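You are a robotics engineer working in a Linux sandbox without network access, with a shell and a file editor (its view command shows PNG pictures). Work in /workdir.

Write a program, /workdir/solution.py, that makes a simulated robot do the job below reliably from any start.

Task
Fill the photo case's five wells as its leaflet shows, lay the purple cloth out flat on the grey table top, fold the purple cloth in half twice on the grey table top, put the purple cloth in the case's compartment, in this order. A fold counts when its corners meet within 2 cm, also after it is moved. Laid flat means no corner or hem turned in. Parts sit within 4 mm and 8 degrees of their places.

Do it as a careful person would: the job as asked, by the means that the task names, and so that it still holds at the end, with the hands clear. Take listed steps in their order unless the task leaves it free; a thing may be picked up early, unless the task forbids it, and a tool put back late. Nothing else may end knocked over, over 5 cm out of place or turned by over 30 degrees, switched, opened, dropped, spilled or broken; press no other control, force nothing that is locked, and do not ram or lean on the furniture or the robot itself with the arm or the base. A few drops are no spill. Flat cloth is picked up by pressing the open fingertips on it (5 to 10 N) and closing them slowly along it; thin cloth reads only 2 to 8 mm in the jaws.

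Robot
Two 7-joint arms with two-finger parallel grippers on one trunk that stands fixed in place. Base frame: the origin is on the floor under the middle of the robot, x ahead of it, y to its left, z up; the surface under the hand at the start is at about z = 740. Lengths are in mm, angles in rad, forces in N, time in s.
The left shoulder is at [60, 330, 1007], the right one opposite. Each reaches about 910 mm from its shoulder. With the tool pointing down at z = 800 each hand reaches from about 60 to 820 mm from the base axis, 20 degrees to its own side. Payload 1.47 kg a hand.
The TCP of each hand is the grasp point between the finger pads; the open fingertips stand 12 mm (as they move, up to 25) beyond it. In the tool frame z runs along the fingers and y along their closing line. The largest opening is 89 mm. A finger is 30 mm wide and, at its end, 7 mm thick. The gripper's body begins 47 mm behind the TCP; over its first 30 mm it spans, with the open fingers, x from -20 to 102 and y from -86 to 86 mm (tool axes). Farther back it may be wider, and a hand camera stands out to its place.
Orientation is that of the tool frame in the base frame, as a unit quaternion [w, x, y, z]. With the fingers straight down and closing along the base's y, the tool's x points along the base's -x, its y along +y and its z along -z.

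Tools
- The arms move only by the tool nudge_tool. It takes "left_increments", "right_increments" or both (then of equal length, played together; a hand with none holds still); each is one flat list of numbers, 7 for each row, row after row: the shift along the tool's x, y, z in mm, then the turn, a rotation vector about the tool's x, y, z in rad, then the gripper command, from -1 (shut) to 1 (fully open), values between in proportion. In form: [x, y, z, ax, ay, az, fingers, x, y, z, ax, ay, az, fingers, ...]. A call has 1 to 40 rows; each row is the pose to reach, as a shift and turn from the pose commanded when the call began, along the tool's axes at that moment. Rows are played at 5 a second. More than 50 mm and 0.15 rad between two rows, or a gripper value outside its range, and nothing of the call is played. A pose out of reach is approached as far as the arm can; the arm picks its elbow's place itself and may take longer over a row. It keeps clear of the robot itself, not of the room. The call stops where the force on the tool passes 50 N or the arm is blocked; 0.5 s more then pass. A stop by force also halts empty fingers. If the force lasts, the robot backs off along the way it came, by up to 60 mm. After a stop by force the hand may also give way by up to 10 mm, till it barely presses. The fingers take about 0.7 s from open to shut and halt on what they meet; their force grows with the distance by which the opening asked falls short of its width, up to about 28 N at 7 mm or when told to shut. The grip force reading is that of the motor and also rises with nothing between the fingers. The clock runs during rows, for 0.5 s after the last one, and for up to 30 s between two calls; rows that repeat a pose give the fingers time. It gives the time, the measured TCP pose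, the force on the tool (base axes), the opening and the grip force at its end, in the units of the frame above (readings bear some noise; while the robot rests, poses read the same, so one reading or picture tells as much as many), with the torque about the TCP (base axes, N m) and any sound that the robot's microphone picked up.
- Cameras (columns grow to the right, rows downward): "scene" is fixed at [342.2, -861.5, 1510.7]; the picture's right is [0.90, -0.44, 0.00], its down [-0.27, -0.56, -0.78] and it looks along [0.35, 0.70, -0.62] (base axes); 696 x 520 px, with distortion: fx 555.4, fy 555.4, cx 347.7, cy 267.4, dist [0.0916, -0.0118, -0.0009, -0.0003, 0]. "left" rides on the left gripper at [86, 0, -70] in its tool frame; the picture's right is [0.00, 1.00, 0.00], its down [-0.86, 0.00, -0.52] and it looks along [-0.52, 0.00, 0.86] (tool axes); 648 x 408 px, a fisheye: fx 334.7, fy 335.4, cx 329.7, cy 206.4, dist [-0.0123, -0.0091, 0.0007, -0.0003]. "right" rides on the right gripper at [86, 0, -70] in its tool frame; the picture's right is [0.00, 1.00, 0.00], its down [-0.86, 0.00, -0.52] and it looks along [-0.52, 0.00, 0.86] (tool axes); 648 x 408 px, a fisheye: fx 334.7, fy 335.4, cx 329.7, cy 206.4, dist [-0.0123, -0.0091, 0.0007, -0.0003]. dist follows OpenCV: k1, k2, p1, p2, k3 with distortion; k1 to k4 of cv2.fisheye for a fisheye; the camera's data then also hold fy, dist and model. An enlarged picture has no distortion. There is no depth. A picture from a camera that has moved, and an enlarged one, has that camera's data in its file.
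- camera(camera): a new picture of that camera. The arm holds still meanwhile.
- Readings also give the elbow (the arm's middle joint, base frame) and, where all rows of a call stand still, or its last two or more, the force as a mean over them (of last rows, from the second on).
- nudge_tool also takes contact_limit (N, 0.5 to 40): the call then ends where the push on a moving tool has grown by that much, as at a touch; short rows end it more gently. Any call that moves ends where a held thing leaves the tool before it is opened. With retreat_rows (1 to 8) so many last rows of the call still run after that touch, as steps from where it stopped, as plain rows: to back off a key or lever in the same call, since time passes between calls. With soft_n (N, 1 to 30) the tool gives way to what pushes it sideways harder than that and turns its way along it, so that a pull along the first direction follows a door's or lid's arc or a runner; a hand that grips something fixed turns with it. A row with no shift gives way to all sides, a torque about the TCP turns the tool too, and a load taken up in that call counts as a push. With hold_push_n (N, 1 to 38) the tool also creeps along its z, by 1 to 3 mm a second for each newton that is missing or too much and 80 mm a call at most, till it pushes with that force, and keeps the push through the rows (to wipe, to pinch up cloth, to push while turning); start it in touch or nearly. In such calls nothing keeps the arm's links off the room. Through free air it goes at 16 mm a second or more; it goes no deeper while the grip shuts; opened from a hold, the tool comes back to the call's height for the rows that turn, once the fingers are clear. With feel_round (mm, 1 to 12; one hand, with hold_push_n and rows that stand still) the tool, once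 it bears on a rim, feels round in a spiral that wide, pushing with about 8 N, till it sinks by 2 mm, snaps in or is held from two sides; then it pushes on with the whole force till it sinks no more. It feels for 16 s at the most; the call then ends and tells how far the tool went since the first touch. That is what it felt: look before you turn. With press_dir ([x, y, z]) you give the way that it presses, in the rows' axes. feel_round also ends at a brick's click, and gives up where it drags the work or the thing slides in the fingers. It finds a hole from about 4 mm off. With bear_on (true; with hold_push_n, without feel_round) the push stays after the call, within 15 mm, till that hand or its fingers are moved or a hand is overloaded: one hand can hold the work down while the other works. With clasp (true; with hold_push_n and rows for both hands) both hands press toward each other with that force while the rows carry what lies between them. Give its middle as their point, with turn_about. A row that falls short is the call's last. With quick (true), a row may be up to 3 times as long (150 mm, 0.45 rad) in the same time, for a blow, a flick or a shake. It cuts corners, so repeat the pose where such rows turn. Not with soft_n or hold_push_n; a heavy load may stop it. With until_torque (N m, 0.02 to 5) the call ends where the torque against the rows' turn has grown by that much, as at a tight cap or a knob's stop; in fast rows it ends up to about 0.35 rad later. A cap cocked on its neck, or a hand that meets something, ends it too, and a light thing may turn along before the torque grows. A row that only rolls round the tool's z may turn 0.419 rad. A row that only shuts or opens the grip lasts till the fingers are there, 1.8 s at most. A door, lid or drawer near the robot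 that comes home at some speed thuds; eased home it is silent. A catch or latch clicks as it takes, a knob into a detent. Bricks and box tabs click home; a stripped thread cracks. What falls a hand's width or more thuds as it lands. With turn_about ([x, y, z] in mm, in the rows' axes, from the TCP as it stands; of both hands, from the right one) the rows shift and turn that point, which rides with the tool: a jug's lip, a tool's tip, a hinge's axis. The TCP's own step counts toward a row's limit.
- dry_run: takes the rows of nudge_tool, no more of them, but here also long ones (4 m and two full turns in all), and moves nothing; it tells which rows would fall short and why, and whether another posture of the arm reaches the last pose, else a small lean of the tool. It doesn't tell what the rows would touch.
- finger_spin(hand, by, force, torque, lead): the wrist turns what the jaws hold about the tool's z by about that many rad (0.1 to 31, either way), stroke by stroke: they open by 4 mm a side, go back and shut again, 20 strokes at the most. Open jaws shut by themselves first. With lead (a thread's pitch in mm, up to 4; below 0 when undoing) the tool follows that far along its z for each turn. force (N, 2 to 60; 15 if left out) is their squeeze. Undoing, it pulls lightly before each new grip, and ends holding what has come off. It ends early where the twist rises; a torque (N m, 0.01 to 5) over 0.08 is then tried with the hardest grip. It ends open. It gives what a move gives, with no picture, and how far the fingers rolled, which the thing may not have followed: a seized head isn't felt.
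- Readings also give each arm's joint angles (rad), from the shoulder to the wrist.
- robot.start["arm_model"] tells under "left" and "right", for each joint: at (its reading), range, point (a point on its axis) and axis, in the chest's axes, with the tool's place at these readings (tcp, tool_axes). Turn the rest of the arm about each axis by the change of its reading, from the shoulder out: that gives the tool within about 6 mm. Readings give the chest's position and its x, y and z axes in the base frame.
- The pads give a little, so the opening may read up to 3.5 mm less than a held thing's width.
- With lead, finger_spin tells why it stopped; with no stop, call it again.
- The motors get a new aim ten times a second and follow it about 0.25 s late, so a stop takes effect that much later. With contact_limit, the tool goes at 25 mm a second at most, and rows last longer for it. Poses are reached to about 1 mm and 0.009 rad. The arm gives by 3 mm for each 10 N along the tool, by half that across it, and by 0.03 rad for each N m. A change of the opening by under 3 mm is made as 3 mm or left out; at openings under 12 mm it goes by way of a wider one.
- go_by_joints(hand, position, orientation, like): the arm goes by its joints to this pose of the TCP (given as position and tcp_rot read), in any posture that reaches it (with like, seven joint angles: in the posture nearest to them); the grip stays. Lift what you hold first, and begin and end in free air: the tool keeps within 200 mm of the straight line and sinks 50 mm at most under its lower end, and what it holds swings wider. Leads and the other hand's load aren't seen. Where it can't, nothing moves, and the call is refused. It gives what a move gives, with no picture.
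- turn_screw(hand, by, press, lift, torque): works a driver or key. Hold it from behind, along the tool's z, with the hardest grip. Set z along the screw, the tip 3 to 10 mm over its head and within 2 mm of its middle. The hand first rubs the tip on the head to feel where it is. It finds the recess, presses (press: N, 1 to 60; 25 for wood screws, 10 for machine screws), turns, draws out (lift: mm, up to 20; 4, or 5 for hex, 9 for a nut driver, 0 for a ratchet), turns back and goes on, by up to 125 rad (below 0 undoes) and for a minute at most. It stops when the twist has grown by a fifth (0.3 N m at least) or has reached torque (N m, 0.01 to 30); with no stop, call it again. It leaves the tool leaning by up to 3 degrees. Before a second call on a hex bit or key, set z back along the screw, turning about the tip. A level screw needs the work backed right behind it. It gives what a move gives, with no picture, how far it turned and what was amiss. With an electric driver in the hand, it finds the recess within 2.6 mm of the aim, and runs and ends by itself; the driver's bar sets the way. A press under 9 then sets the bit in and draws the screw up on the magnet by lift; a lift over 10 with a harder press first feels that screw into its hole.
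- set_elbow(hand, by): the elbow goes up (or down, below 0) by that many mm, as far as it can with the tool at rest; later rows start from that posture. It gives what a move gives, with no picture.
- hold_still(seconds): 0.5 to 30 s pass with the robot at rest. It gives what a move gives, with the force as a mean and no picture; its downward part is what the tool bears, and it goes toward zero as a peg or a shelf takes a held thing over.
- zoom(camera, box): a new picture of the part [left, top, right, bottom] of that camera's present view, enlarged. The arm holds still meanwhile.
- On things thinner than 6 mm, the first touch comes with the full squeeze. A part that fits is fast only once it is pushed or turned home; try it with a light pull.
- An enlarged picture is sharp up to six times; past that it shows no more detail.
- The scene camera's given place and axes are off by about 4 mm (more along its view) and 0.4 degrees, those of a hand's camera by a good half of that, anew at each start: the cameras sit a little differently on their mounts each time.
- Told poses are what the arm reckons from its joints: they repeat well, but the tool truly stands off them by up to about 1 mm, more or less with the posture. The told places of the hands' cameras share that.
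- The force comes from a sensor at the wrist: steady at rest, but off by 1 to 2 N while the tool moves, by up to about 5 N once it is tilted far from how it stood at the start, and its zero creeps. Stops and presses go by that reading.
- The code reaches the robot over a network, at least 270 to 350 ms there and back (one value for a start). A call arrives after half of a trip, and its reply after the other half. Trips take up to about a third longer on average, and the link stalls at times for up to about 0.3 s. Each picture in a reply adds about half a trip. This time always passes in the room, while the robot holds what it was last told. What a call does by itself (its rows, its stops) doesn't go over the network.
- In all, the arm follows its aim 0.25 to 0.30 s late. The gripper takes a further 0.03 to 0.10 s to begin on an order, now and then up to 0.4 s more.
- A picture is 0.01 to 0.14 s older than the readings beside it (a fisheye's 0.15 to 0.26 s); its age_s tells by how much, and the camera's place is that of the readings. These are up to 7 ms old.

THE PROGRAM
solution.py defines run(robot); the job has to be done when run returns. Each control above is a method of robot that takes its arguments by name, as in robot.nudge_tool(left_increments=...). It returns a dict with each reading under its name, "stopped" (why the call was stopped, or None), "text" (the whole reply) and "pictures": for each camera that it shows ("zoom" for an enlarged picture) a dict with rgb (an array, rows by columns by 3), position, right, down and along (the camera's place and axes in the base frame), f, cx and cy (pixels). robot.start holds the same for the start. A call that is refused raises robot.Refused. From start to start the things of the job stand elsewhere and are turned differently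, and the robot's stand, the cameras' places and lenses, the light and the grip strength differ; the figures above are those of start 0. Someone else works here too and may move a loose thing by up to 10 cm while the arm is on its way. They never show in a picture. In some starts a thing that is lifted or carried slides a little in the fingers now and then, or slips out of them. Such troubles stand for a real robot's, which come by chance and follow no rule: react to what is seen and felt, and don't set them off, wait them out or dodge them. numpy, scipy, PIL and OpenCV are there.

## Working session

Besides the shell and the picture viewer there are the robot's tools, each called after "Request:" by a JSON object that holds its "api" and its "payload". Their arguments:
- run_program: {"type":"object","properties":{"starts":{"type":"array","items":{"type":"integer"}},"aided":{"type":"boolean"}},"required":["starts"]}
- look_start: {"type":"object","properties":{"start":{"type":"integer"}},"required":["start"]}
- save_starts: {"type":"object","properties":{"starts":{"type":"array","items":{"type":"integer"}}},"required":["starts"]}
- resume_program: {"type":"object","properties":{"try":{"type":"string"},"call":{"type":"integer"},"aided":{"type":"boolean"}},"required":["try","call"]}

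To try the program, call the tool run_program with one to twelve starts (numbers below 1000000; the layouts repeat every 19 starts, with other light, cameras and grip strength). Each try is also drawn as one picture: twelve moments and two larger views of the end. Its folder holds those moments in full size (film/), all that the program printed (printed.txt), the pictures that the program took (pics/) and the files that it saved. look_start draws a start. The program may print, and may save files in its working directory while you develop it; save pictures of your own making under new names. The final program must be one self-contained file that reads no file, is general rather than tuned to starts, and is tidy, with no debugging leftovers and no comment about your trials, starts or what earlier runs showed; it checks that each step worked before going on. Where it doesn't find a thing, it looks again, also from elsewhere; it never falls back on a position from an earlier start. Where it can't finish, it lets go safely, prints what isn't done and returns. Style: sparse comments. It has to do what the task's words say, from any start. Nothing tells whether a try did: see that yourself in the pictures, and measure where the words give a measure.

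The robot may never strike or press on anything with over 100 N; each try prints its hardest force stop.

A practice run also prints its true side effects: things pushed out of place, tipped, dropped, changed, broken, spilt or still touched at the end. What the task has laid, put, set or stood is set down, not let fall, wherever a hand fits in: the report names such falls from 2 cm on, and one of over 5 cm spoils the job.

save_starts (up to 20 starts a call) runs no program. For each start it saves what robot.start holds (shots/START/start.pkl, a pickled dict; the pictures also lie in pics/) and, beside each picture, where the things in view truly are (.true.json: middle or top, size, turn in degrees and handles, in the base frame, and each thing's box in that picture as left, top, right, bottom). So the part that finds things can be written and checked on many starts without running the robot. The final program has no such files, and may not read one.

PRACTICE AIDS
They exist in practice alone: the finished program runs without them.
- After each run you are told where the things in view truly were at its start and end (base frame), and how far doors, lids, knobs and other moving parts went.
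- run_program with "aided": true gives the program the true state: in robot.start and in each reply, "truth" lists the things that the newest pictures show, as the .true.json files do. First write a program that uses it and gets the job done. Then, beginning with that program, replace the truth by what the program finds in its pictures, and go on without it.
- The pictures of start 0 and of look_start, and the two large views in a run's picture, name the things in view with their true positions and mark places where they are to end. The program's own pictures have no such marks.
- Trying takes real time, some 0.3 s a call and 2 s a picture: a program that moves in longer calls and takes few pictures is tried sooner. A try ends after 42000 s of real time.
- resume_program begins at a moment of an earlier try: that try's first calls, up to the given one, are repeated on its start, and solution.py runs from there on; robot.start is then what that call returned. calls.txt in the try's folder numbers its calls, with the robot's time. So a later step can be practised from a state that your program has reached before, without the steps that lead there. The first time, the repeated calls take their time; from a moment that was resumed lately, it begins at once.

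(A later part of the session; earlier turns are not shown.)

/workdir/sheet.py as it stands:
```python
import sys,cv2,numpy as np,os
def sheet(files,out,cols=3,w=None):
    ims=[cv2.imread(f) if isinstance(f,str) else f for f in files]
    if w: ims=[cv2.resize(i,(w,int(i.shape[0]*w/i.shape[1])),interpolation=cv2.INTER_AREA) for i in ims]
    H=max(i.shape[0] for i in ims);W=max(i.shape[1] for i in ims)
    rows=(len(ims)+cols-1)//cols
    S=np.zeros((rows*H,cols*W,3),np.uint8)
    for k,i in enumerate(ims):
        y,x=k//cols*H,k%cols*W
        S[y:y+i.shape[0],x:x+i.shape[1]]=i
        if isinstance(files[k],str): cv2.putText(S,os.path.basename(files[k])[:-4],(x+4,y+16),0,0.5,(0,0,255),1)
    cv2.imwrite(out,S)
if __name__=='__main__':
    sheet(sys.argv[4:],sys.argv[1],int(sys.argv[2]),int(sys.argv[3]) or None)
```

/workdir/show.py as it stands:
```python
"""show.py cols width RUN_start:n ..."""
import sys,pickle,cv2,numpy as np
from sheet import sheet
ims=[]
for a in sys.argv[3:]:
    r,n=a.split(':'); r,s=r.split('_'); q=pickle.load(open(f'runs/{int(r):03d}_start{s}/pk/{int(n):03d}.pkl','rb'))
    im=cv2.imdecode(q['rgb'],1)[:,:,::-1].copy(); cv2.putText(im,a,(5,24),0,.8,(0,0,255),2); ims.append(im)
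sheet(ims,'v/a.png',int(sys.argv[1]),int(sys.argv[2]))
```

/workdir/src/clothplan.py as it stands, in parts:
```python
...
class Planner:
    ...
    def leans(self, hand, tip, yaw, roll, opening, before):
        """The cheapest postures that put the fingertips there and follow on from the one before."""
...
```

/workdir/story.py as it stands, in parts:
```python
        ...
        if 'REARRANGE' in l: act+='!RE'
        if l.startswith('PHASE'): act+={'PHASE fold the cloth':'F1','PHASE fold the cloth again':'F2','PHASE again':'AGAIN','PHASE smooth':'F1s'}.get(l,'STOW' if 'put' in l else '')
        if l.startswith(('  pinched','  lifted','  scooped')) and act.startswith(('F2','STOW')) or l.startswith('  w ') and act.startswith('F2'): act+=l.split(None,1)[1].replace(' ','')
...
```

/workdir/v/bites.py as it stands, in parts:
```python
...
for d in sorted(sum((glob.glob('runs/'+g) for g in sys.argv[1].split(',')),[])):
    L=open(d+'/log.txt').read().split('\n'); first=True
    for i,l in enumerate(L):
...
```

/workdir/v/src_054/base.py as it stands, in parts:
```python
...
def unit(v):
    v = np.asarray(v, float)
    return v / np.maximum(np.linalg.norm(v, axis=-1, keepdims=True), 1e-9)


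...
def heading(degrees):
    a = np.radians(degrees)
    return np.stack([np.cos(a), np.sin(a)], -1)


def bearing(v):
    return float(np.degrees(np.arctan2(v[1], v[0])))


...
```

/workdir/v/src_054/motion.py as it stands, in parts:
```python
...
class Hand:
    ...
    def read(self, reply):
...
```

View /workdir/v/a.png

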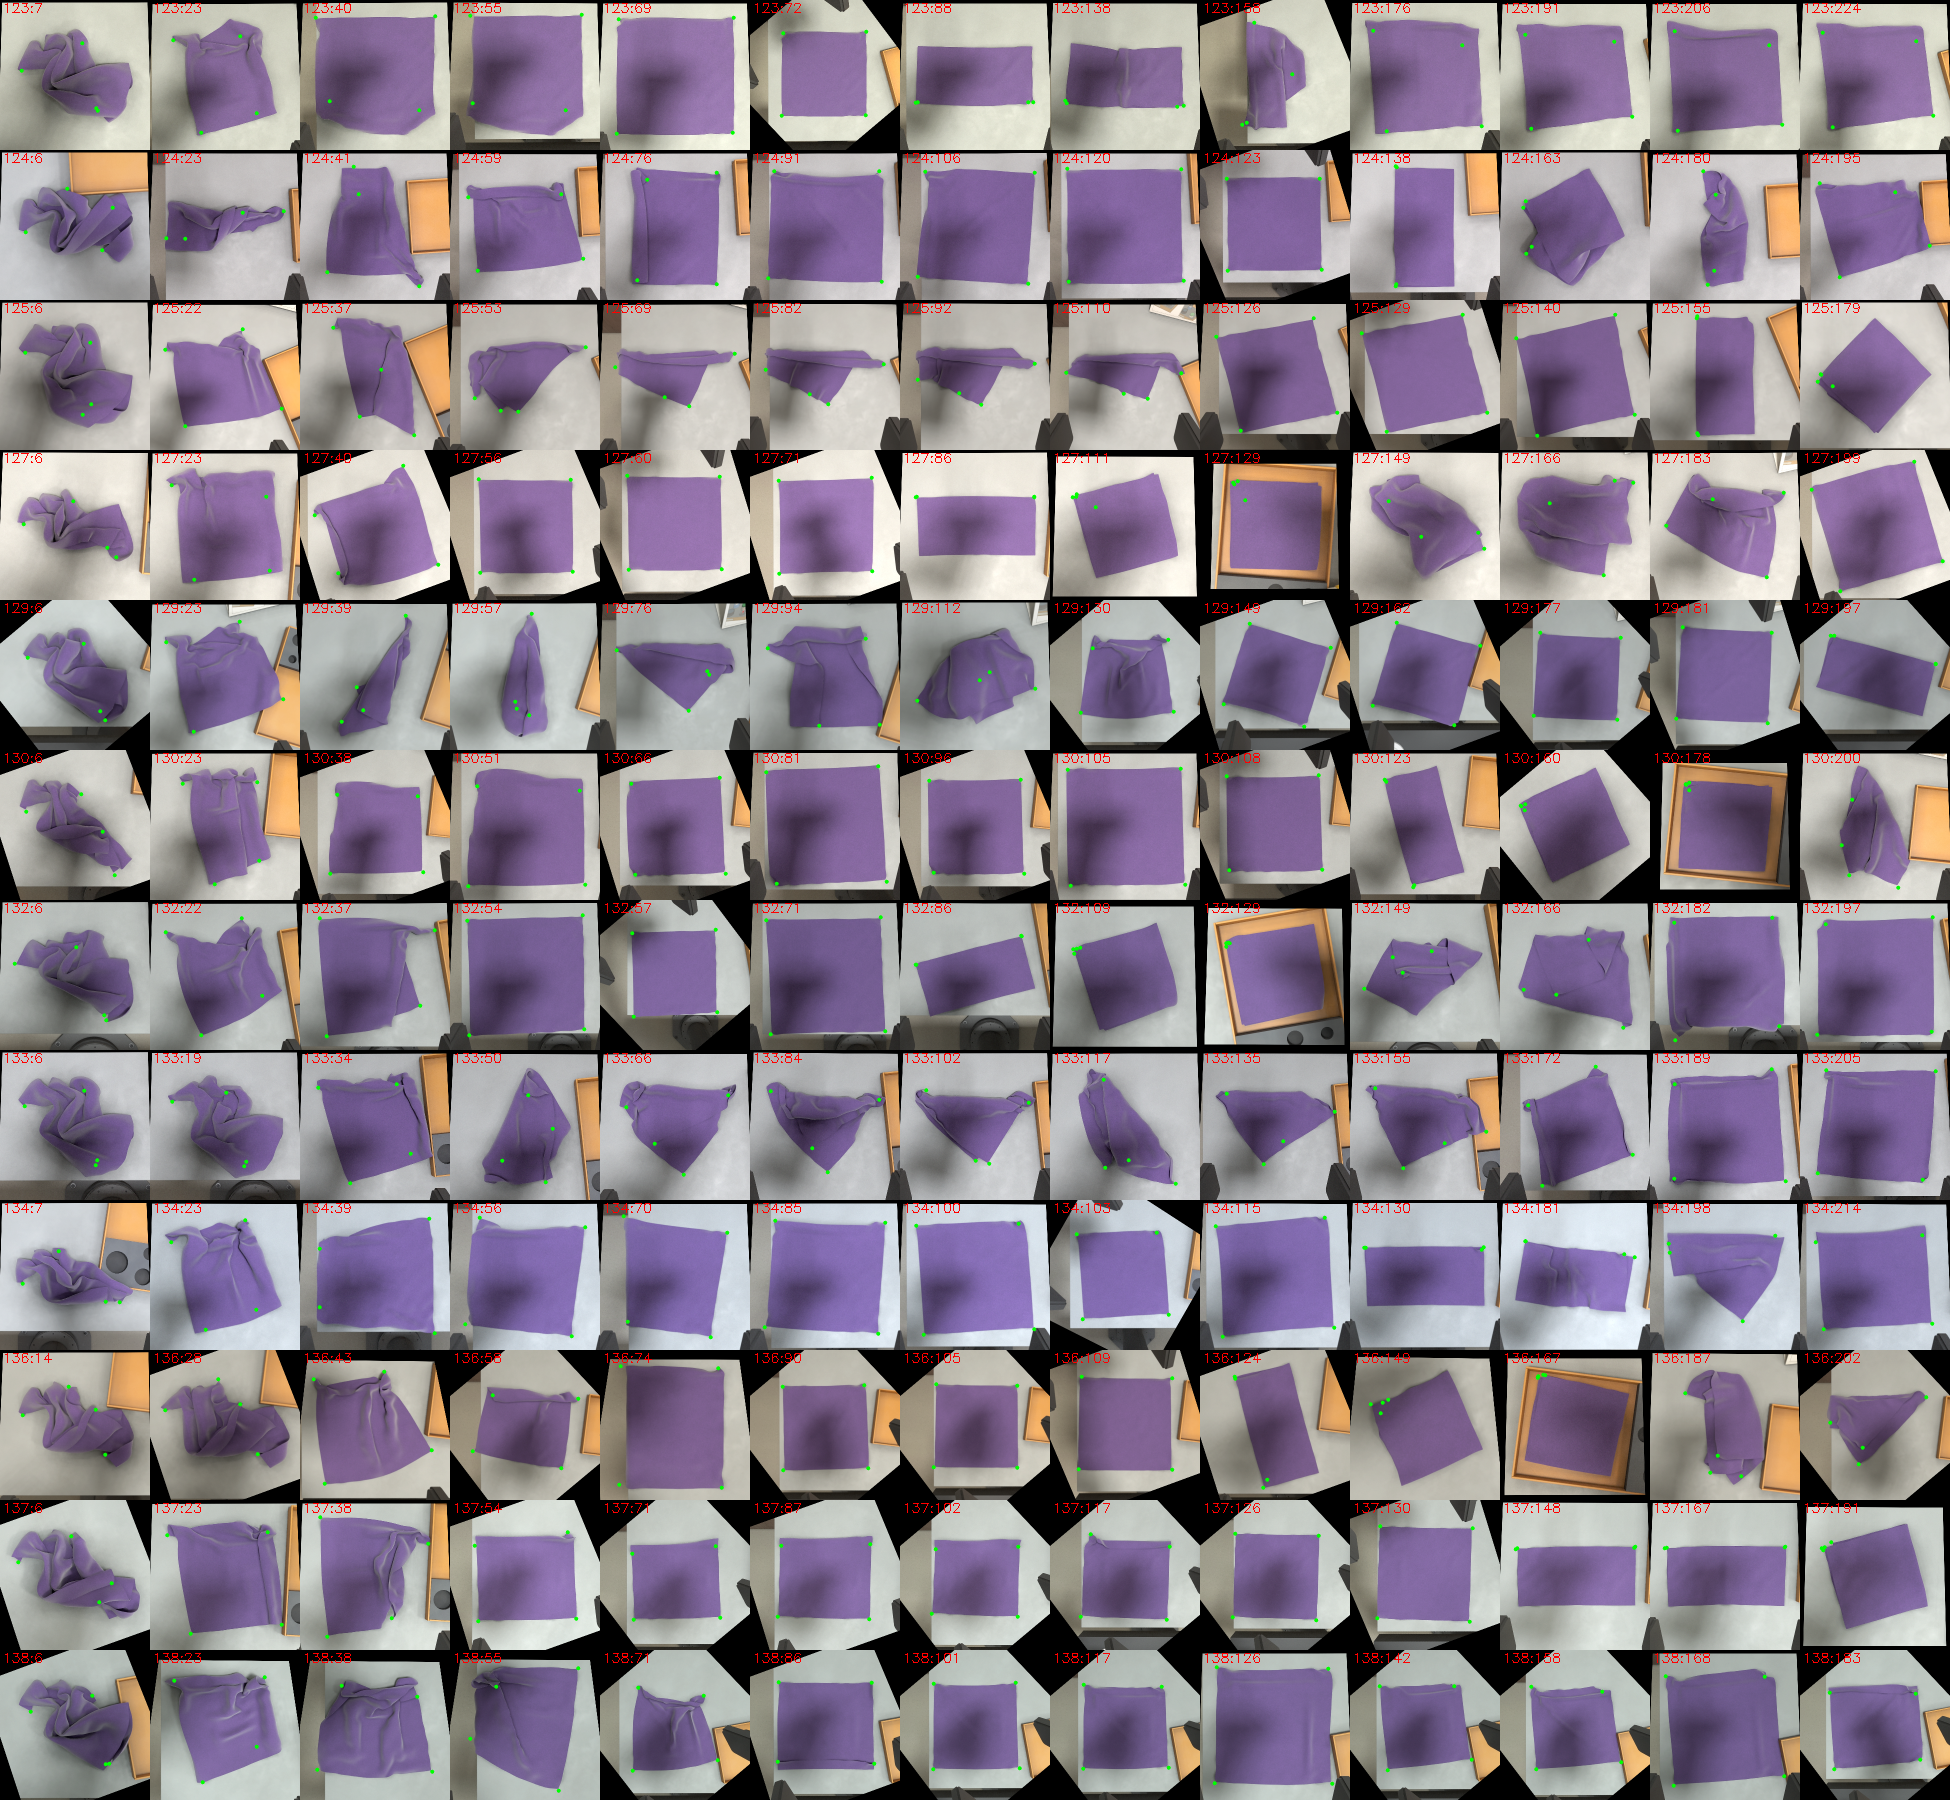

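```bash
cd /workdir && cat > v/pack.py <<'EOF'
"""packet corners in the lay's frame (along, across, z)"""
exec(open('dev.py').read())
import re
for d in sorted(sum((glob.glob('runs/'+g) for g in sys.argv[1].split(',')),[])):
    L=open(d+'/log.txt').read().split('\n'); ph=''
    for i,l in enumerate(L):
        if l.startswith('PHASE'): ph=l; seen=[]
        if l.startswith('  way') and 'fold the cloth' in ph: goal=float(l.split('->')[1].split(']')[1].split()[0]); sp=re.findall(r"\('[lr]', ?(\[.*?\])",l); a0=float(l.split('->')[0].split()[-1])
        if l.startswith('   true') and ph.endswith('cloth again'): seen.append(np.array(eval(l[8:l.index(']]')+2])))
        if l.startswith('survey') and (ph.endswith('cloth again') or 'put' in ph or 'tidy' in ph):
            c=L[i+1]; C=np.array(eval(c[8:c.index(']]')+2])); D=eval(c[c.index(' d ')+3:])
            if max(D)>70: continue
            mid=np.array(eval(l[7:l.index(']')+1])); n=int(L[i-1][1:L[i-1].index(']')])
            if ph.endswith('again'):
                S=seen[0]; order=np.argsort(S[:,:2]@heading(a0)); side=np.sign((C[:,:2].mean(0)-mid)@heading(goal+90)); ax=np.array([-heading(goal),side*heading(goal+90)])
            else:
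                o=unit(C[:,:2].mean(0)-mid); ax=np.array([heading(bearing(o)+45*side),heading(bearing(o)-45*side)])
            loc=(C[:,:2]-mid)@ax.T; ob=next((x for x in L[i:i+14] if x.startswith('  oblong')),'')
            print(d[5:],n,ph[6:9],'max',max(D),' '.join(f"c{k}({loc[k,0]:.0f},{loc[k,1]:.0f},{C[k,2]-741})" for k in order[::-1]),re.sub(r'(\.\d)\d+',r'\1',ob))
EOF
python3 v/pack.py '055*'; ./lx 055_start137 152 167 200;  ./lx 055_start138 284 292 200
```

```text
055_start123 315 fol max 33 c2(60,88,0) c1(72,62,0) c3(82,81,1) c0(92,79,2)   oblong [169.7, 172.4, 173.4, 180.4] 5.0 5.0 -7.0
055_start123 333 put max 17 c2(74,86,5) c1(90,80,5) c3(81,86,7) c0(91,84,9)   oblong [169.3, 170.5, 172.4, 179.8] 2.0 2.0 -5.0
055_start125 179 fol max 35 c0(78,83,0) c1(78,47,0) c3(78,81,1) c2(94,76,0)   oblong [167.3, 170.3, 172.1, 187.7] 2.8 2.8 -7.1
055_start127 111 fol max 50 c2(82,82,0) c1(50,52,5) c0(80,87,1) c3(89,83,0)   oblong [168.4, 169.5, 172.7, 175.8] 2.8 3.5 -5.1
055_start127 129 put max 43 c2(82,81,10) c1(60,50,12) c0(76,87,14) c3(84,84,15)   oblong [170.0, 172.4, 172.9, 179.2] 2.0 2.0 -5.7
055_start130 160 fol max 20 c2(65,88,0) c3(74,90,0) c1(72,78,16) c0(74,88,5)   oblong [166.7, 170.6, 170.9, 172.0] 2.0 2.1 -4.3
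055_start130 178 put max 24 c2(75,84,5) c3(82,80,5) c1(74,69,24) c0(81,79,10)   oblong [167.3, 170.0, 172.8, 173.9] 2.0 2.0 -5.7
055_start130 402 fol max 26 c3(64,89,0) c0(84,83,0) c1(88,80,0) c2(84,80,7)   oblong [167.5, 168.9, 172.4, 174.2] 3.1 3.1 -5.3
055_start130 422 put max 18 c3(72,87,5) c0(85,82,5) c1(87,78,7) c2(82,78,12)   oblong [166.8, 170.1, 174.2, 176.6] 2.0 3.0 -4.9
055_start132 109 fol max 19 c1(90,71,0) c0(75,79,0) c2(90,80,1) c3(83,79,15)   oblong [160.9, 169.0, 173.6, 176.7] 2.1 3.5 -7.3
055_start132 129 put max 19 c1(85,76,5) c0(79,83,5) c2(83,83,7) c3(76,81,21)   oblong [164.5, 169.3, 176.8, 178.4] 2.8 2.8 -8.0
055_start136 149 fol max 36 c0(48,85,0) c1(36,84,0) c3(62,68,0) c2(70,94,4)   oblong [168.4, 168.7, 172.4, 173.7] 4.3 4.3 -6.0
055_start136 167 put max 16 c0(92,84,5) c1(78,89,5) c3(92,81,6) c2(82,89,11)   oblong [167.2, 170.3, 173.2, 179.8] 2.0 2.0 -6.1
055_start137 191 fol max 23 c0(67,87,0) c3(87,76,0) c1(82,81,3) c2(88,81,2)   oblong [167.0, 170.1, 170.4, 172.3] 2.0 2.1 -4.9
055_start137 211 put max 15 c0(77,89,5) c3(89,81,7) c1(82,84,9) c2(89,84,8)   oblong [168.5, 170.5, 172.3, 177.2] 2.0 2.0 -4.3
055_start137 404 fol max 26 c1(87,75,0) c2(65,85,0) c3(73,85,19) c0(82,82,1)   oblong [166.2, 167.3, 169.1, 172.1] 2.0 3.0 -4.3
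055_start137 424 put max 27 c1(92,79,5) c2(76,86,5) c3(76,83,27) c0(87,83,7)   oblong [169.1, 169.5, 170.0, 176.5] 2.0 2.0 -5.6
055_start138 331 fol max 44 c0(71,90,4) c1(34,75,-1) c2(74,93,6) c3(74,92,5)   oblong [165.4, 165.5, 170.1, 170.3] 2.1 2.8 -5.6
055_start138 351 put max 12 c0(84,81,10) c1(85,79,5) c2(78,86,11) c3(84,85,11)   oblong [166.0, 170.1, 172.6, 177.5] 2.1 3.0 -5.3
[152] set_elbow {hand: right,by: 671853330347741} t=468 R[370,-428,1031] F[-0.5,0.3,-0.3] w32 q[0,-0.5,-0.3,2.3,-0.1,1.3,-0.9]
[153] {left: 21,right: 21} t=473 L[505,164,835] F[-0.4,-0.1,-0.7] w47 q[0.2,0.4,0.1,1.8,0.1,1.2,0.3] R[374,163,835] F[-0.5,0.1,-0.6] w48 q[0.6,0.6,0.5,1.7,-0.3,0.9,1.2]
[154] camera {camera: left}
  match 0 788
[155] {right: 15,contact_limit: 5} t=478 R[372,163,765] F[-0.3,0.1,0.7] w48 q[0.7,0.7,0.4,1.7,-0.4,0.8,1.2] !! ["stopped in row 15 (right hand): touch
[156] {right: 9,hold_push_n: 8} t=481 R[374,165,766] F[-0.3,-0.5,7.1] w3.2 q[0.7,0.7,0.4,1.7,-0.4,0.8,1.2]
[157] {right: 5} t=483 R[377,162,805] F[-0.3,0.3,-0.4] w3.2 q[0.6,0.6,0.4,1.7,-0.3,0.9,1.2]
[158] zoom {camera: left,box: [214,49,446,279]}
  TUNNEL 3.2 158
   true [[501,1,746],[497,321,741],[494,324,741],[499,4,742]] 0.45 797 d [320,4,320,5,323,317]
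[159] {left: 15,contact_limit: 5} t=487 L[506,163,793] F[0.5,-0.7,0.5] w47 q[0.2,0.5,0.1,1.8,0.1,1.1,0.3] !! ["stopped in row 11 (left hand): touch
[160] {right: 8,contact_limit: 5} t=490 R[372,162,766] F[-0.3,0.2,0.8] w3.2 q[0.7,0.7,0.4,1.7,-0.3,0.8,1.2] !! ["stopped in row 8 (right hand): touch
[161] {right: 10,hold_push_n: 8} t=494 R[372,165,764] F[-1.4,-0.1,7.4] w49 q[0.7,0.7,0.4,1.7,-0.4,0.8,1.2]
[162] {right: 2} t=495 R[372,165,764] F[-1.3,-0.1,7.4] w49 q[0.7,0.7,0.4,1.7,-0.4,0.8,1.2]
[163] {right: 4} t=497 R[371,163,828] F[-0.4,0.3,-0.4] w48 q[0.6,0.6,0.4,1.7,-0.3,0.9,1.2]
[164] camera {camera: right}
[165] {left: 24,right: 24} t=504 L[390,162,1139] F[0.1,-0.1,-0.7] w88 q[0.2,-0.7,0.3,2.3,0,1.1,0.4] R[371,-428,1033] F[-0.5,0.2,-0.3] w48 q[-0.1,-0.5,-0.2,2.3,-0.1,1.3,0.8]
[166] camera {camera: left}
[167] zoom {camera: left,box: [201,57,456,311]}
survey [431,164] 48 [([514,-6],0),([509,331],0),([345,329],0),([346,-0],0)] [331,168,339,166]
   true [[515,-8,746],[512,333,741],[510,338,741],[513,-6,742]] 0.51 748 d [341,5,344,5,346,339]
[284] camera {camera: left}
  match 0 946
[285] {right: 15,contact_limit: 5} t=912 R[422,136,765] F[0.3,-0.1,0.8] w46 q[0.5,0.7,0.4,1.7,-0.4,0.8,-0.7] !! ["stopped in row 15 (right hand): touch
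[286] {right: 9,hold_push_n: 8} t=920 R[423,138,766] F[-0.2,0,7.3] w6.9 q[0.5,0.7,0.4,1.7,-0.4,0.8,-0.7]
[287] {right: 5} t=921 R[421,141,806] F[0.1,-0.4,-0.3] w2.8 q[0.5,0.7,0.5,1.7,-0.4,0.9,-0.7]
[288] zoom {camera: left,box: [214,48,445,276]}
  TUNNEL 2.8 288
   true [[556,292,746],[557,284,759],[234,217,742],[229,216,741]] 0.46 797 d [15,330,5,336,331,335]
[289] {left: 15,contact_limit: 5} t=925 L[390,266,794] F[-1.1,1.9,0.9] w47 q[1,-0.2,-1,2.8,0.4,0.4,1.5] !! ["stopped in row 11 (left hand): touch
[290] {right: 8,contact_limit: 5} t=928 R[423,136,767] F[-0.1,-0.4,2] w2.8 q[0.5,0.7,0.4,1.7,-0.4,0.8,-0.7]
[291] {right: 10,hold_push_n: 8} t=932 R[424,137,764] F[-0.1,-1,7.4] w48 q[0.5,0.7,0.4,1.7,-0.4,0.8,-0.7]
[292] {right: 2} t=933 R[424,137,764] F[0.4,-0.8,7.6] w48 q[0.5,0.7,0.4,1.7,-0.4,0.8,-0.7]
```

```bash
cd /workdir && cat > v/pack2.py <<'EOF'
"""packet corners relative to the hem hand's fingertips: before the last step and after release"""
exec(open('dev.py').read())
import re
for d in sorted(sum((glob.glob('runs/'+g) for g in sys.argv[1].split(',')),[])):
    L=open(d+'/log.txt').read().split('\n'); ph=''
    for i,l in enumerate(L):
        if l.startswith('PHASE'): ph=l; seen=[]
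        if not ph.endswith(sys.argv[2]): continue
        if l.startswith('  way'): goal=float(l.split('->')[1].split(']')[1].split()[0]); end=np.array(eval(l.split('->')[1].split(']')[0]+']')); a0=float(l.split('->')[0].split()[-1]); leans=l[l.rindex('[['):]
        if l.startswith('   true'): seen.append(np.array(eval(l[8:l.index(']]')+2])))
        if l.startswith('  w '): w=l
        if l.startswith('survey') and len(seen)>1:
            c=L[i+1]; C=np.array(eval(c[8:c.index(']]')+2])); D=eval(c[c.index(' d ')+3:]); n=int(L[i-1][1:L[i-1].index(']')])
            if max(D)>70 and ph.endswith('again'): continue
            order=np.argsort(seen[0][:,:2]@heading(a0))[::-1]; ax=np.array([-heading(goal),heading(goal+90)])
            print(d[5:],n,w,leans.replace(' ',''))
            for X,o in ((seen[-1],36),(C,0)):
                loc=(X[:,:2]-end)@ax.T; print('      ',' '.join(f"c{k}({loc[k,0]-o:4.0f},{loc[k,1]:4.0f},{X[k,2]-741:2d})" for k in order))
EOF
python3 v/pack2.py '055*' again; python3 - <<'EOF'
import subprocess
EOF
python3 show.py 5 380 55_123:315 55_125:179 55_127:111 55_130:160 55_130:402 55_132:109 55_136:149 55_137:191 55_137:404 55_138:331 55_123:316 55_125:180 55_127:112 55_130:161 55_130:403 55_132:110 55_136:150 55_137:192 55_137:405 55_138:332
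```

```text
055_start123 315   w [2.4, 3.6] [[10,10,10,10,6,24,36],[0,0,0,0,6,24,36]]
       c2( 117, -88, 0) c1( 131, -61, 0) c3( 144, -79, 1) c0( 153, -77, 1)
       c2( 127, -91, 0) c1( 139, -65, 0) c3( 149, -84, 1) c0( 159, -82, 2)
055_start125 179   w [2.0, 2.3] [[0,0,0,0,0,2,20,40],[0,0,10,45,45,32,40,40]]
       c0( 134,  81, 0) c1( 136,  47, 0) c3( 142,  82, 0) c2( 156,  78, 0)
       c0( 151,  82, 0) c1( 151,  47, 0) c3( 151,  81, 1) c2( 168,  76, 0)
055_start127 111   w [2.9, 3.5] [[10,10,10,10,12,36,46],[0,0,10,10,8,8,24]]
       c2( 137,  91, 0) c1( 105,  62, 5) c0( 143,  98, 1) c3( 151,  94, 0)
       c2( 152,  91, 0) c1( 119,  61, 5) c0( 149,  96, 1) c3( 159,  92, 0)
055_start130 160   w [4.0, 4.0] [[0,0,0,0,0,0,2,20,40],[0,0,0,32,58,58,44,40,40]]
       c2( 106,  97, 0) c3( 117, 100, 0) c1( 122,  88,16) c0( 123,  99, 3)
       c2( 127,  99, 0) c3( 136, 100, 0) c1( 134,  89,16) c0( 136,  99, 5)
055_start130 402   w [4.5, 2.8] [[0,0,0,0,0,0,2,20,40],[0,0,0,32,58,58,44,40,40]]
       c3( 116,  96, 0) c0( 137,  91, 0) c1( 149,  84, 0) c2( 148,  83, 6)
       c3( 134,  91, 0) c0( 154,  85, 0) c1( 158,  82, 0) c2( 155,  82, 7)
055_start132 109   w [2.7, 2.1] [[20,20,20,20,17,19,24],[0,0,10,10,11,24,36]]
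       c1( 154,  61, 0) c0( 121,  78, 0) c2( 155,  71, 0) c3( 147,  73,14)
       c1( 165,  68, 0) c0( 150,  77, 0) c2( 165,  77, 1) c3( 158,  76,15)
055_start136 149   w [3.1, 2.8] [[0,0,0,0,0,0,2,20,40],[0,0,0,32,58,58,44,40,40]]
       c0( 104,  85, 0) c1(  90,  84, 0) c3( 119,  67, 0) c2( 128,  94, 3)
       c0( 110,  88, 0) c1(  97,  87, 0) c3( 124,  72, 0) c2( 132,  97, 4)
055_start137 191   w [3.2, 2.9] [[10,10,20,20,22,32,40],[0,0,10,10,6,19,19]]
       c0( 123,  90, 0) c3( 144,  79, 0) c1( 143,  82, 3) c2( 148,  83, 1)
       c0( 134,  94, 0) c3( 154,  83, 0) c1( 149,  88, 3) c2( 156,  87, 2)
055_start137 404   w [3.6, 2.9] [[10,10,20,20,22,32,40],[0,0,10,10,6,19,19]]
       c1( 134,  79, 0) c2( 112,  88, 0) c3( 131,  85,19) c0( 138,  84, 1)
       c1( 152,  80, 0) c2( 130,  90, 0) c3( 138,  90,19) c0( 147,  87, 1)
055_start138 331   w [3.2, 3.2] [[0,0,0,0,0,0,0,2,20,40],[0,10,10,20,45,58,58,44,40,32]]
       c0( 109,  95, 2) c1(  69,  82,-1) c2( 127,  99, 1) c3( 121,  99, 0)
       c0( 131,  99, 4) c1(  94,  85,-1) c2( 134, 103, 6) c3( 134, 102, 5)
```

View /workdir/v/a.png

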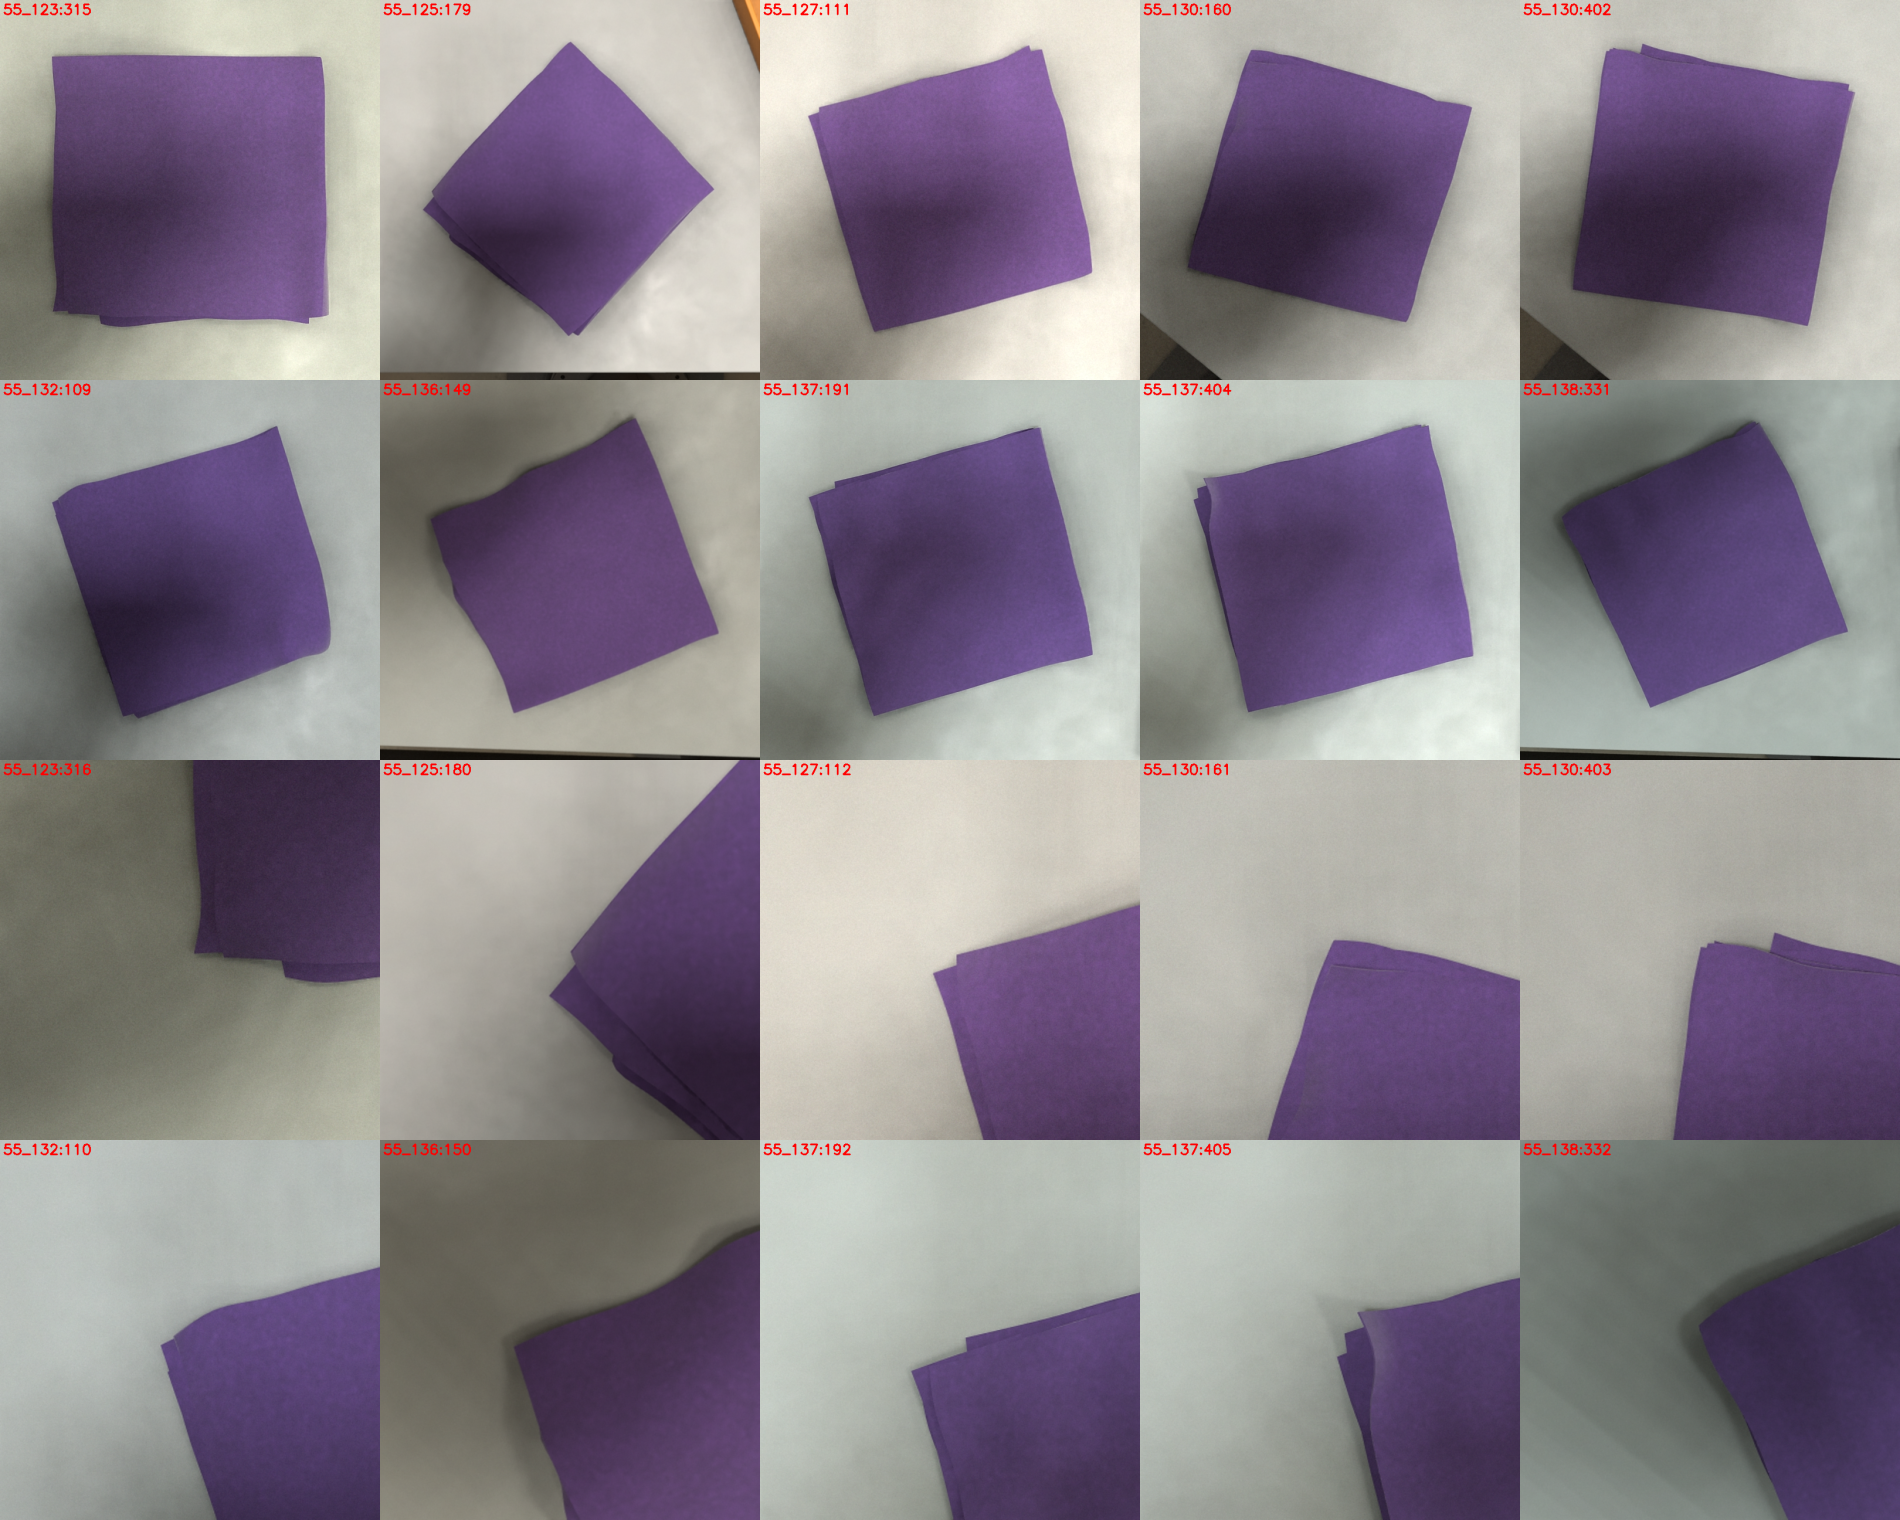

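```bash
cd /workdir && ./lx 055_start125 22 34 260 | cut -c1-330; ./lx 055_start129 23 35 260| cut -c1-330;  python3 surveys.py '055*' 140 13 27
```

```text
[22] zoom {camera: left,box: [216,8,494,281]}
survey [534,127] 74 [([443,-74],0),([638,4],4),([703,71],1.7),([665,322],2.5),([382,254],0),([654,141],4),([640,296],4)] [343,290,271,281]
   true [[642,318,742],[711,57,741],[444,-76,741],[384,250,741]] 0.72 770 d [270,298,331,267,441,380]
  way 18 [('r',[638,172],85),('l',[649,285],-86)] -6 -> [665,190] 0 [[20,10,10,10,10,20,30],[0,0,0,0,0,8,24]]
  neat same 0
[23] {left: 16,right: 16} t=77 L[649,285,833] F[-0.1,0.3,0.6] w49 q[0.1,0.5,-0.1,1.7,0,0.9,1.7] R[638,164,836] F[-0.1,0.5,-0.8] w50 q[0.6,1.1,0.1,0.9,0.2,1,2.2]
[24] {right: 15,left: 15,contact_limit: 5} t=81 L[650,283,764] F[-0.3,0.4,0.8] w49 q[0.1,0.7,-0.1,1.7,0.1,0.8,1.7] R[637,163,768] F[0.2,0.1,0.2] w50 q[0.6,1.2,0.1,0.9,0.2,0.9,2.2] !! ["stopped in row 15 (left hand): touch
[25] {right: 9,left: 9,hold_push_n: 8} t=90 L[651,283,765] F[-0.5,-0.3,8.1] w3.2 q[0.1,0.7,-0.1,1.7,0.1,0.8,1.7] R[640,168,769] F[0.2,-0.1,8.4] w2.9 q[0.6,1.2,0.1,0.9,0.2,0.9,2.2]
  pinched [2.9,3.2]
   true [[644,318,747],[719,53,741],[444,-64,741],[415,268,741]] 0.68 772 d [275,299,333,234,431,372]
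[26] {right: 2,left: 2} t=91 L[647,284,775] F[-0.5,-2,0.3] w2.9 q[0.1,0.6,-0.1,1.7,0.1,0.8,1.7] R[635,163,774] F[0.3,2.6,-0.9] w2.9 q[0.6,1.2,0.1,0.9,0.2,0.9,2.2]
  lifted [2.9,2.9]
[27] {right: 18,left: 18} t=95 L[315,244,1093] F[-0.1,0.1,0] w2.9 q[0.2,-0.7,0.1,2.3,0.1,1.6,1.8] R[314,131,1094] F[0,0.5,-0.8] w2.9 q[0.9,0,0.1,1.7,0.1,1.3,2.6]
  w [2.9,2.9]
   true [[311,280,1074],[337,97,936],[301,55,796],[339,167,825]] 0.12 1101 d [231,151,122,275,358,131]
[28] {right: 40,left: 40,contact_limit: 3} t=97 L[315,248,1092] F[0,-1.6,0.1] w2.9 q[0.2,-0.7,0.1,2.3,0.1,1.6,1.8] R[314,127,1094] F[-0.1,2.2,-0.5] w2.9 q[0.9,0,0.1,1.7,0.1,1.3,2.6] !! ["stopped in row 3 (left hand): touch
  span 112 [2.9,2.9]
   true [[311,284,1074],[336,91,935],[299,45,796],[320,172,825]] 0.12 1100 d [239,151,132,273,367,138]
  way 1.9 [('r',[315,132],90),('l',[315,249],-90)] 0 -> [635,105] 0 [[10,10,10,20,30],[0,0,0,8,20]]
[29] {right: 28,left: 28} t=104 L[595,162,800] F[-0.4,-0.8,0.2] w2.9 q[0,0.5,0.3,2,-0.3,0.6,2.1] R[590,48,800] F[-1.1,1.5,-0.3] w2.9 q[0.7,0.7,-0,1.7,-0.4,0.5,2.5]
  w [2.9,2.9]
   true [[593,198,780],[502,49,746],[316,-40,748],[368,111,741]] 0.37 811 d [178,206,160,244,367,148]
[30] {right: 9,left: 9,contact_limit: 6} t=107 L[626,160,781] F[-0.1,-0.9,0.2] w2.9 q[0.2,0.5,0.1,2,-0.5,0.3,2.3] R[622,48,780] F[-0.3,0.4,-0.8] w2.9 q[0.8,0.7,-0.2,1.7,-0.5,0.3,2.7]
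[31] {right: 2,left: 2} t=108 L[647,161,790] F[-0.4,-0.1,0.2] w50 q[0.1,0.6,0.1,2,-0.5,0.3,2.3] R[642,49,791] F[-0.6,-0.3,-1.4] w50 q[0.8,0.8,-0.2,1.6,-0.5,0.4,2.7]
[32] {right: 4,left: 4} t=109 L[638,161,858] F[-0.4,0.2,0.2] w50 q[0.1,0.4,0.2,2,-0.4,0.5,2.2] R[628,48,857] F[-0.5,-0.2,-1] w50 q[0.8,0.6,-0.2,1.7,-0.5,0.5,2.6]
[33] camera {camera: right}
[34] camera {camera: left}
[23] zoom {camera: left,box: [225,22,485,279]}
survey [505,120] 68 [([629,18],2.8),([674,75],4),([628,220],4),([630,300],2),([331,224],0),([432,-54],1.6),([656,71],4),([606,218],4),([591,263],4)] [322,274,245,297]
   true [[614,295,741],[677,70,741],[439,-63,746],[339,211,741]] 0.66 785 d [234,273,292,288,399,366]
  way 17 [('r',[612,261],221),('l',[354,210],192)] -259 -> [590,260] 0 [[32,20,20,10,10,10,10,10,10,20,20],[0,0,0,0,0,0,0,10,32,5,24]]
  neat same 0
[24] {left: 28,right: 28} t=89 L[354,209,832] F[0.1,0.2,0.2] w49 q[0.4,-0.3,0,2.8,0,0.7,0.6] R[606,252,837] F[-0.3,-0.4,0.8] w49 q[0.7,1,0.2,1.1,-0.4,0.5,0.4]
[25] {right: 15,left: 15,contact_limit: 5} t=93 L[354,209,764] F[0.4,0.2,1.1] w49 q[0.4,-0,0,2.8,0,0.4,0.6] R[603,254,768] F[-0.2,0.3,1.6] w50 q[0.7,1.1,0.2,1.1,-0.4,0.4,0.4] !! ["stopped in row 15 (left hand): touch
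[26] {right: 9,left: 9,hold_push_n: 8} t=102 L[356,209,766] F[0.1,-0.9,8.3] w14 q[0.4,-0,0,2.8,0,0.4,0.6] R[608,257,770] F[-0.4,-0.1,8.4] w2.4 q[0.7,1.1,0.2,1.1,-0.4,0.4,0.4]
  pinched [2.4,14]
   true [[626,307,741],[680,72,741],[425,-53,746],[345,201,740]] 0.63 781 d [241,284,266,300,412,359]
[27] {right: 2,left: 2} t=103 L[351,210,777] F[0.3,0.3,-0.2] w14 q[0.4,-0.1,0,2.8,0,0.4,0.6] R[601,251,776] F[0.3,-0.2,0.7] w2.4 q[0.7,1.1,0.2,1.1,-0.4,0.4,0.4]
  lifted [2.4,14]
[28] {right: 25,left: 25} t=109 L[268,388,1093] F[0.2,-0.1,-0.1] w14 q[0.8,-1.1,-0.5,2.3,-0.5,1.9,-1.1] R[266,128,1094] F[-0.1,0.4,-0.5] w2.4 q[0.9,-0,0.2,1.8,0.1,1.3,2.7]
  w [2.4,14]
   true [[281,112,1032],[332,158,849],[233,371,793],[262,403,1064]] 0.13 1114 d [195,241,274,293,356,333]
[29] {right: 26,left: 26,contact_limit: 3} t=110 L[268,403,1093] F[0.1,0.1,0.3] w0 q[0.8,-1.1,-0.5,2.3,-0.5,1.9,-1.2] R[266,112,1094] F[-0.3,0,-0.2] w2.4 q[0.9,-0.1,0.2,1.8,0.1,1.3,2.6] !! ['stopped in row 5 (left hand): the held thing left the tool; the comma
  span 283 [2.4,0]
   true [[284,94,1035],[277,23,866],[313,26,745],[322,127,872]] 0.12 1109 d [183,126,163,171,299,113]
[30] {left: 2} t=112 L[268,403,1093] F[0,0.2,0.3] w50 q[0.8,-1.1,-0.5,2.3,-0.5,1.9,-1.2]
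[31] {right: 5,left: 5} t=114 L[369,430,1031] F[0.1,0.4,0.4] w50 q[1,-1,-0.9,2.3,-0.7,1.7,-1.5] R[267,112,1094] F[0.1,-0.4,0.2] w2.4 q[0.9,-0.1,0.2,1.8,0.1,1.3,2.6]
  way 1.1 [('r',[267,117],90)] 270 -> [605,60] 330 [[10,10,10,10,10,10,10]]
[32] {right: 28} t=121 R[572,74,800] F[0.2,-0.3,0] w2.4 q[0.5,0.7,0.2,1.6,-0.1,0.7,1.2]
  w [2.4]
   true [[609,81,747],[408,228,741],[315,268,741],[338,207,746]] 0.24 813 d [249,101,65,299,348,73]
[33] {right: 9,contact_limit: 6} t=124 R[600,62,779] F[0,-0.5,-0.1] w2.4 q[0.7,0.8,0,1.4,-0.2,0.9,1.3]
[34] {right: 2} t=126 R[600,62,779] F[0.4,-0.7,0] w44 q[0.7,0.8,0,1.4,-0.2,0.9,1.3]
[35] {right: 4} t=127 R[596,64,848] F[0,-0.8,-0.4] w44 q[0.7,0.7,0,1.3,-0.2,1,1.3]
```

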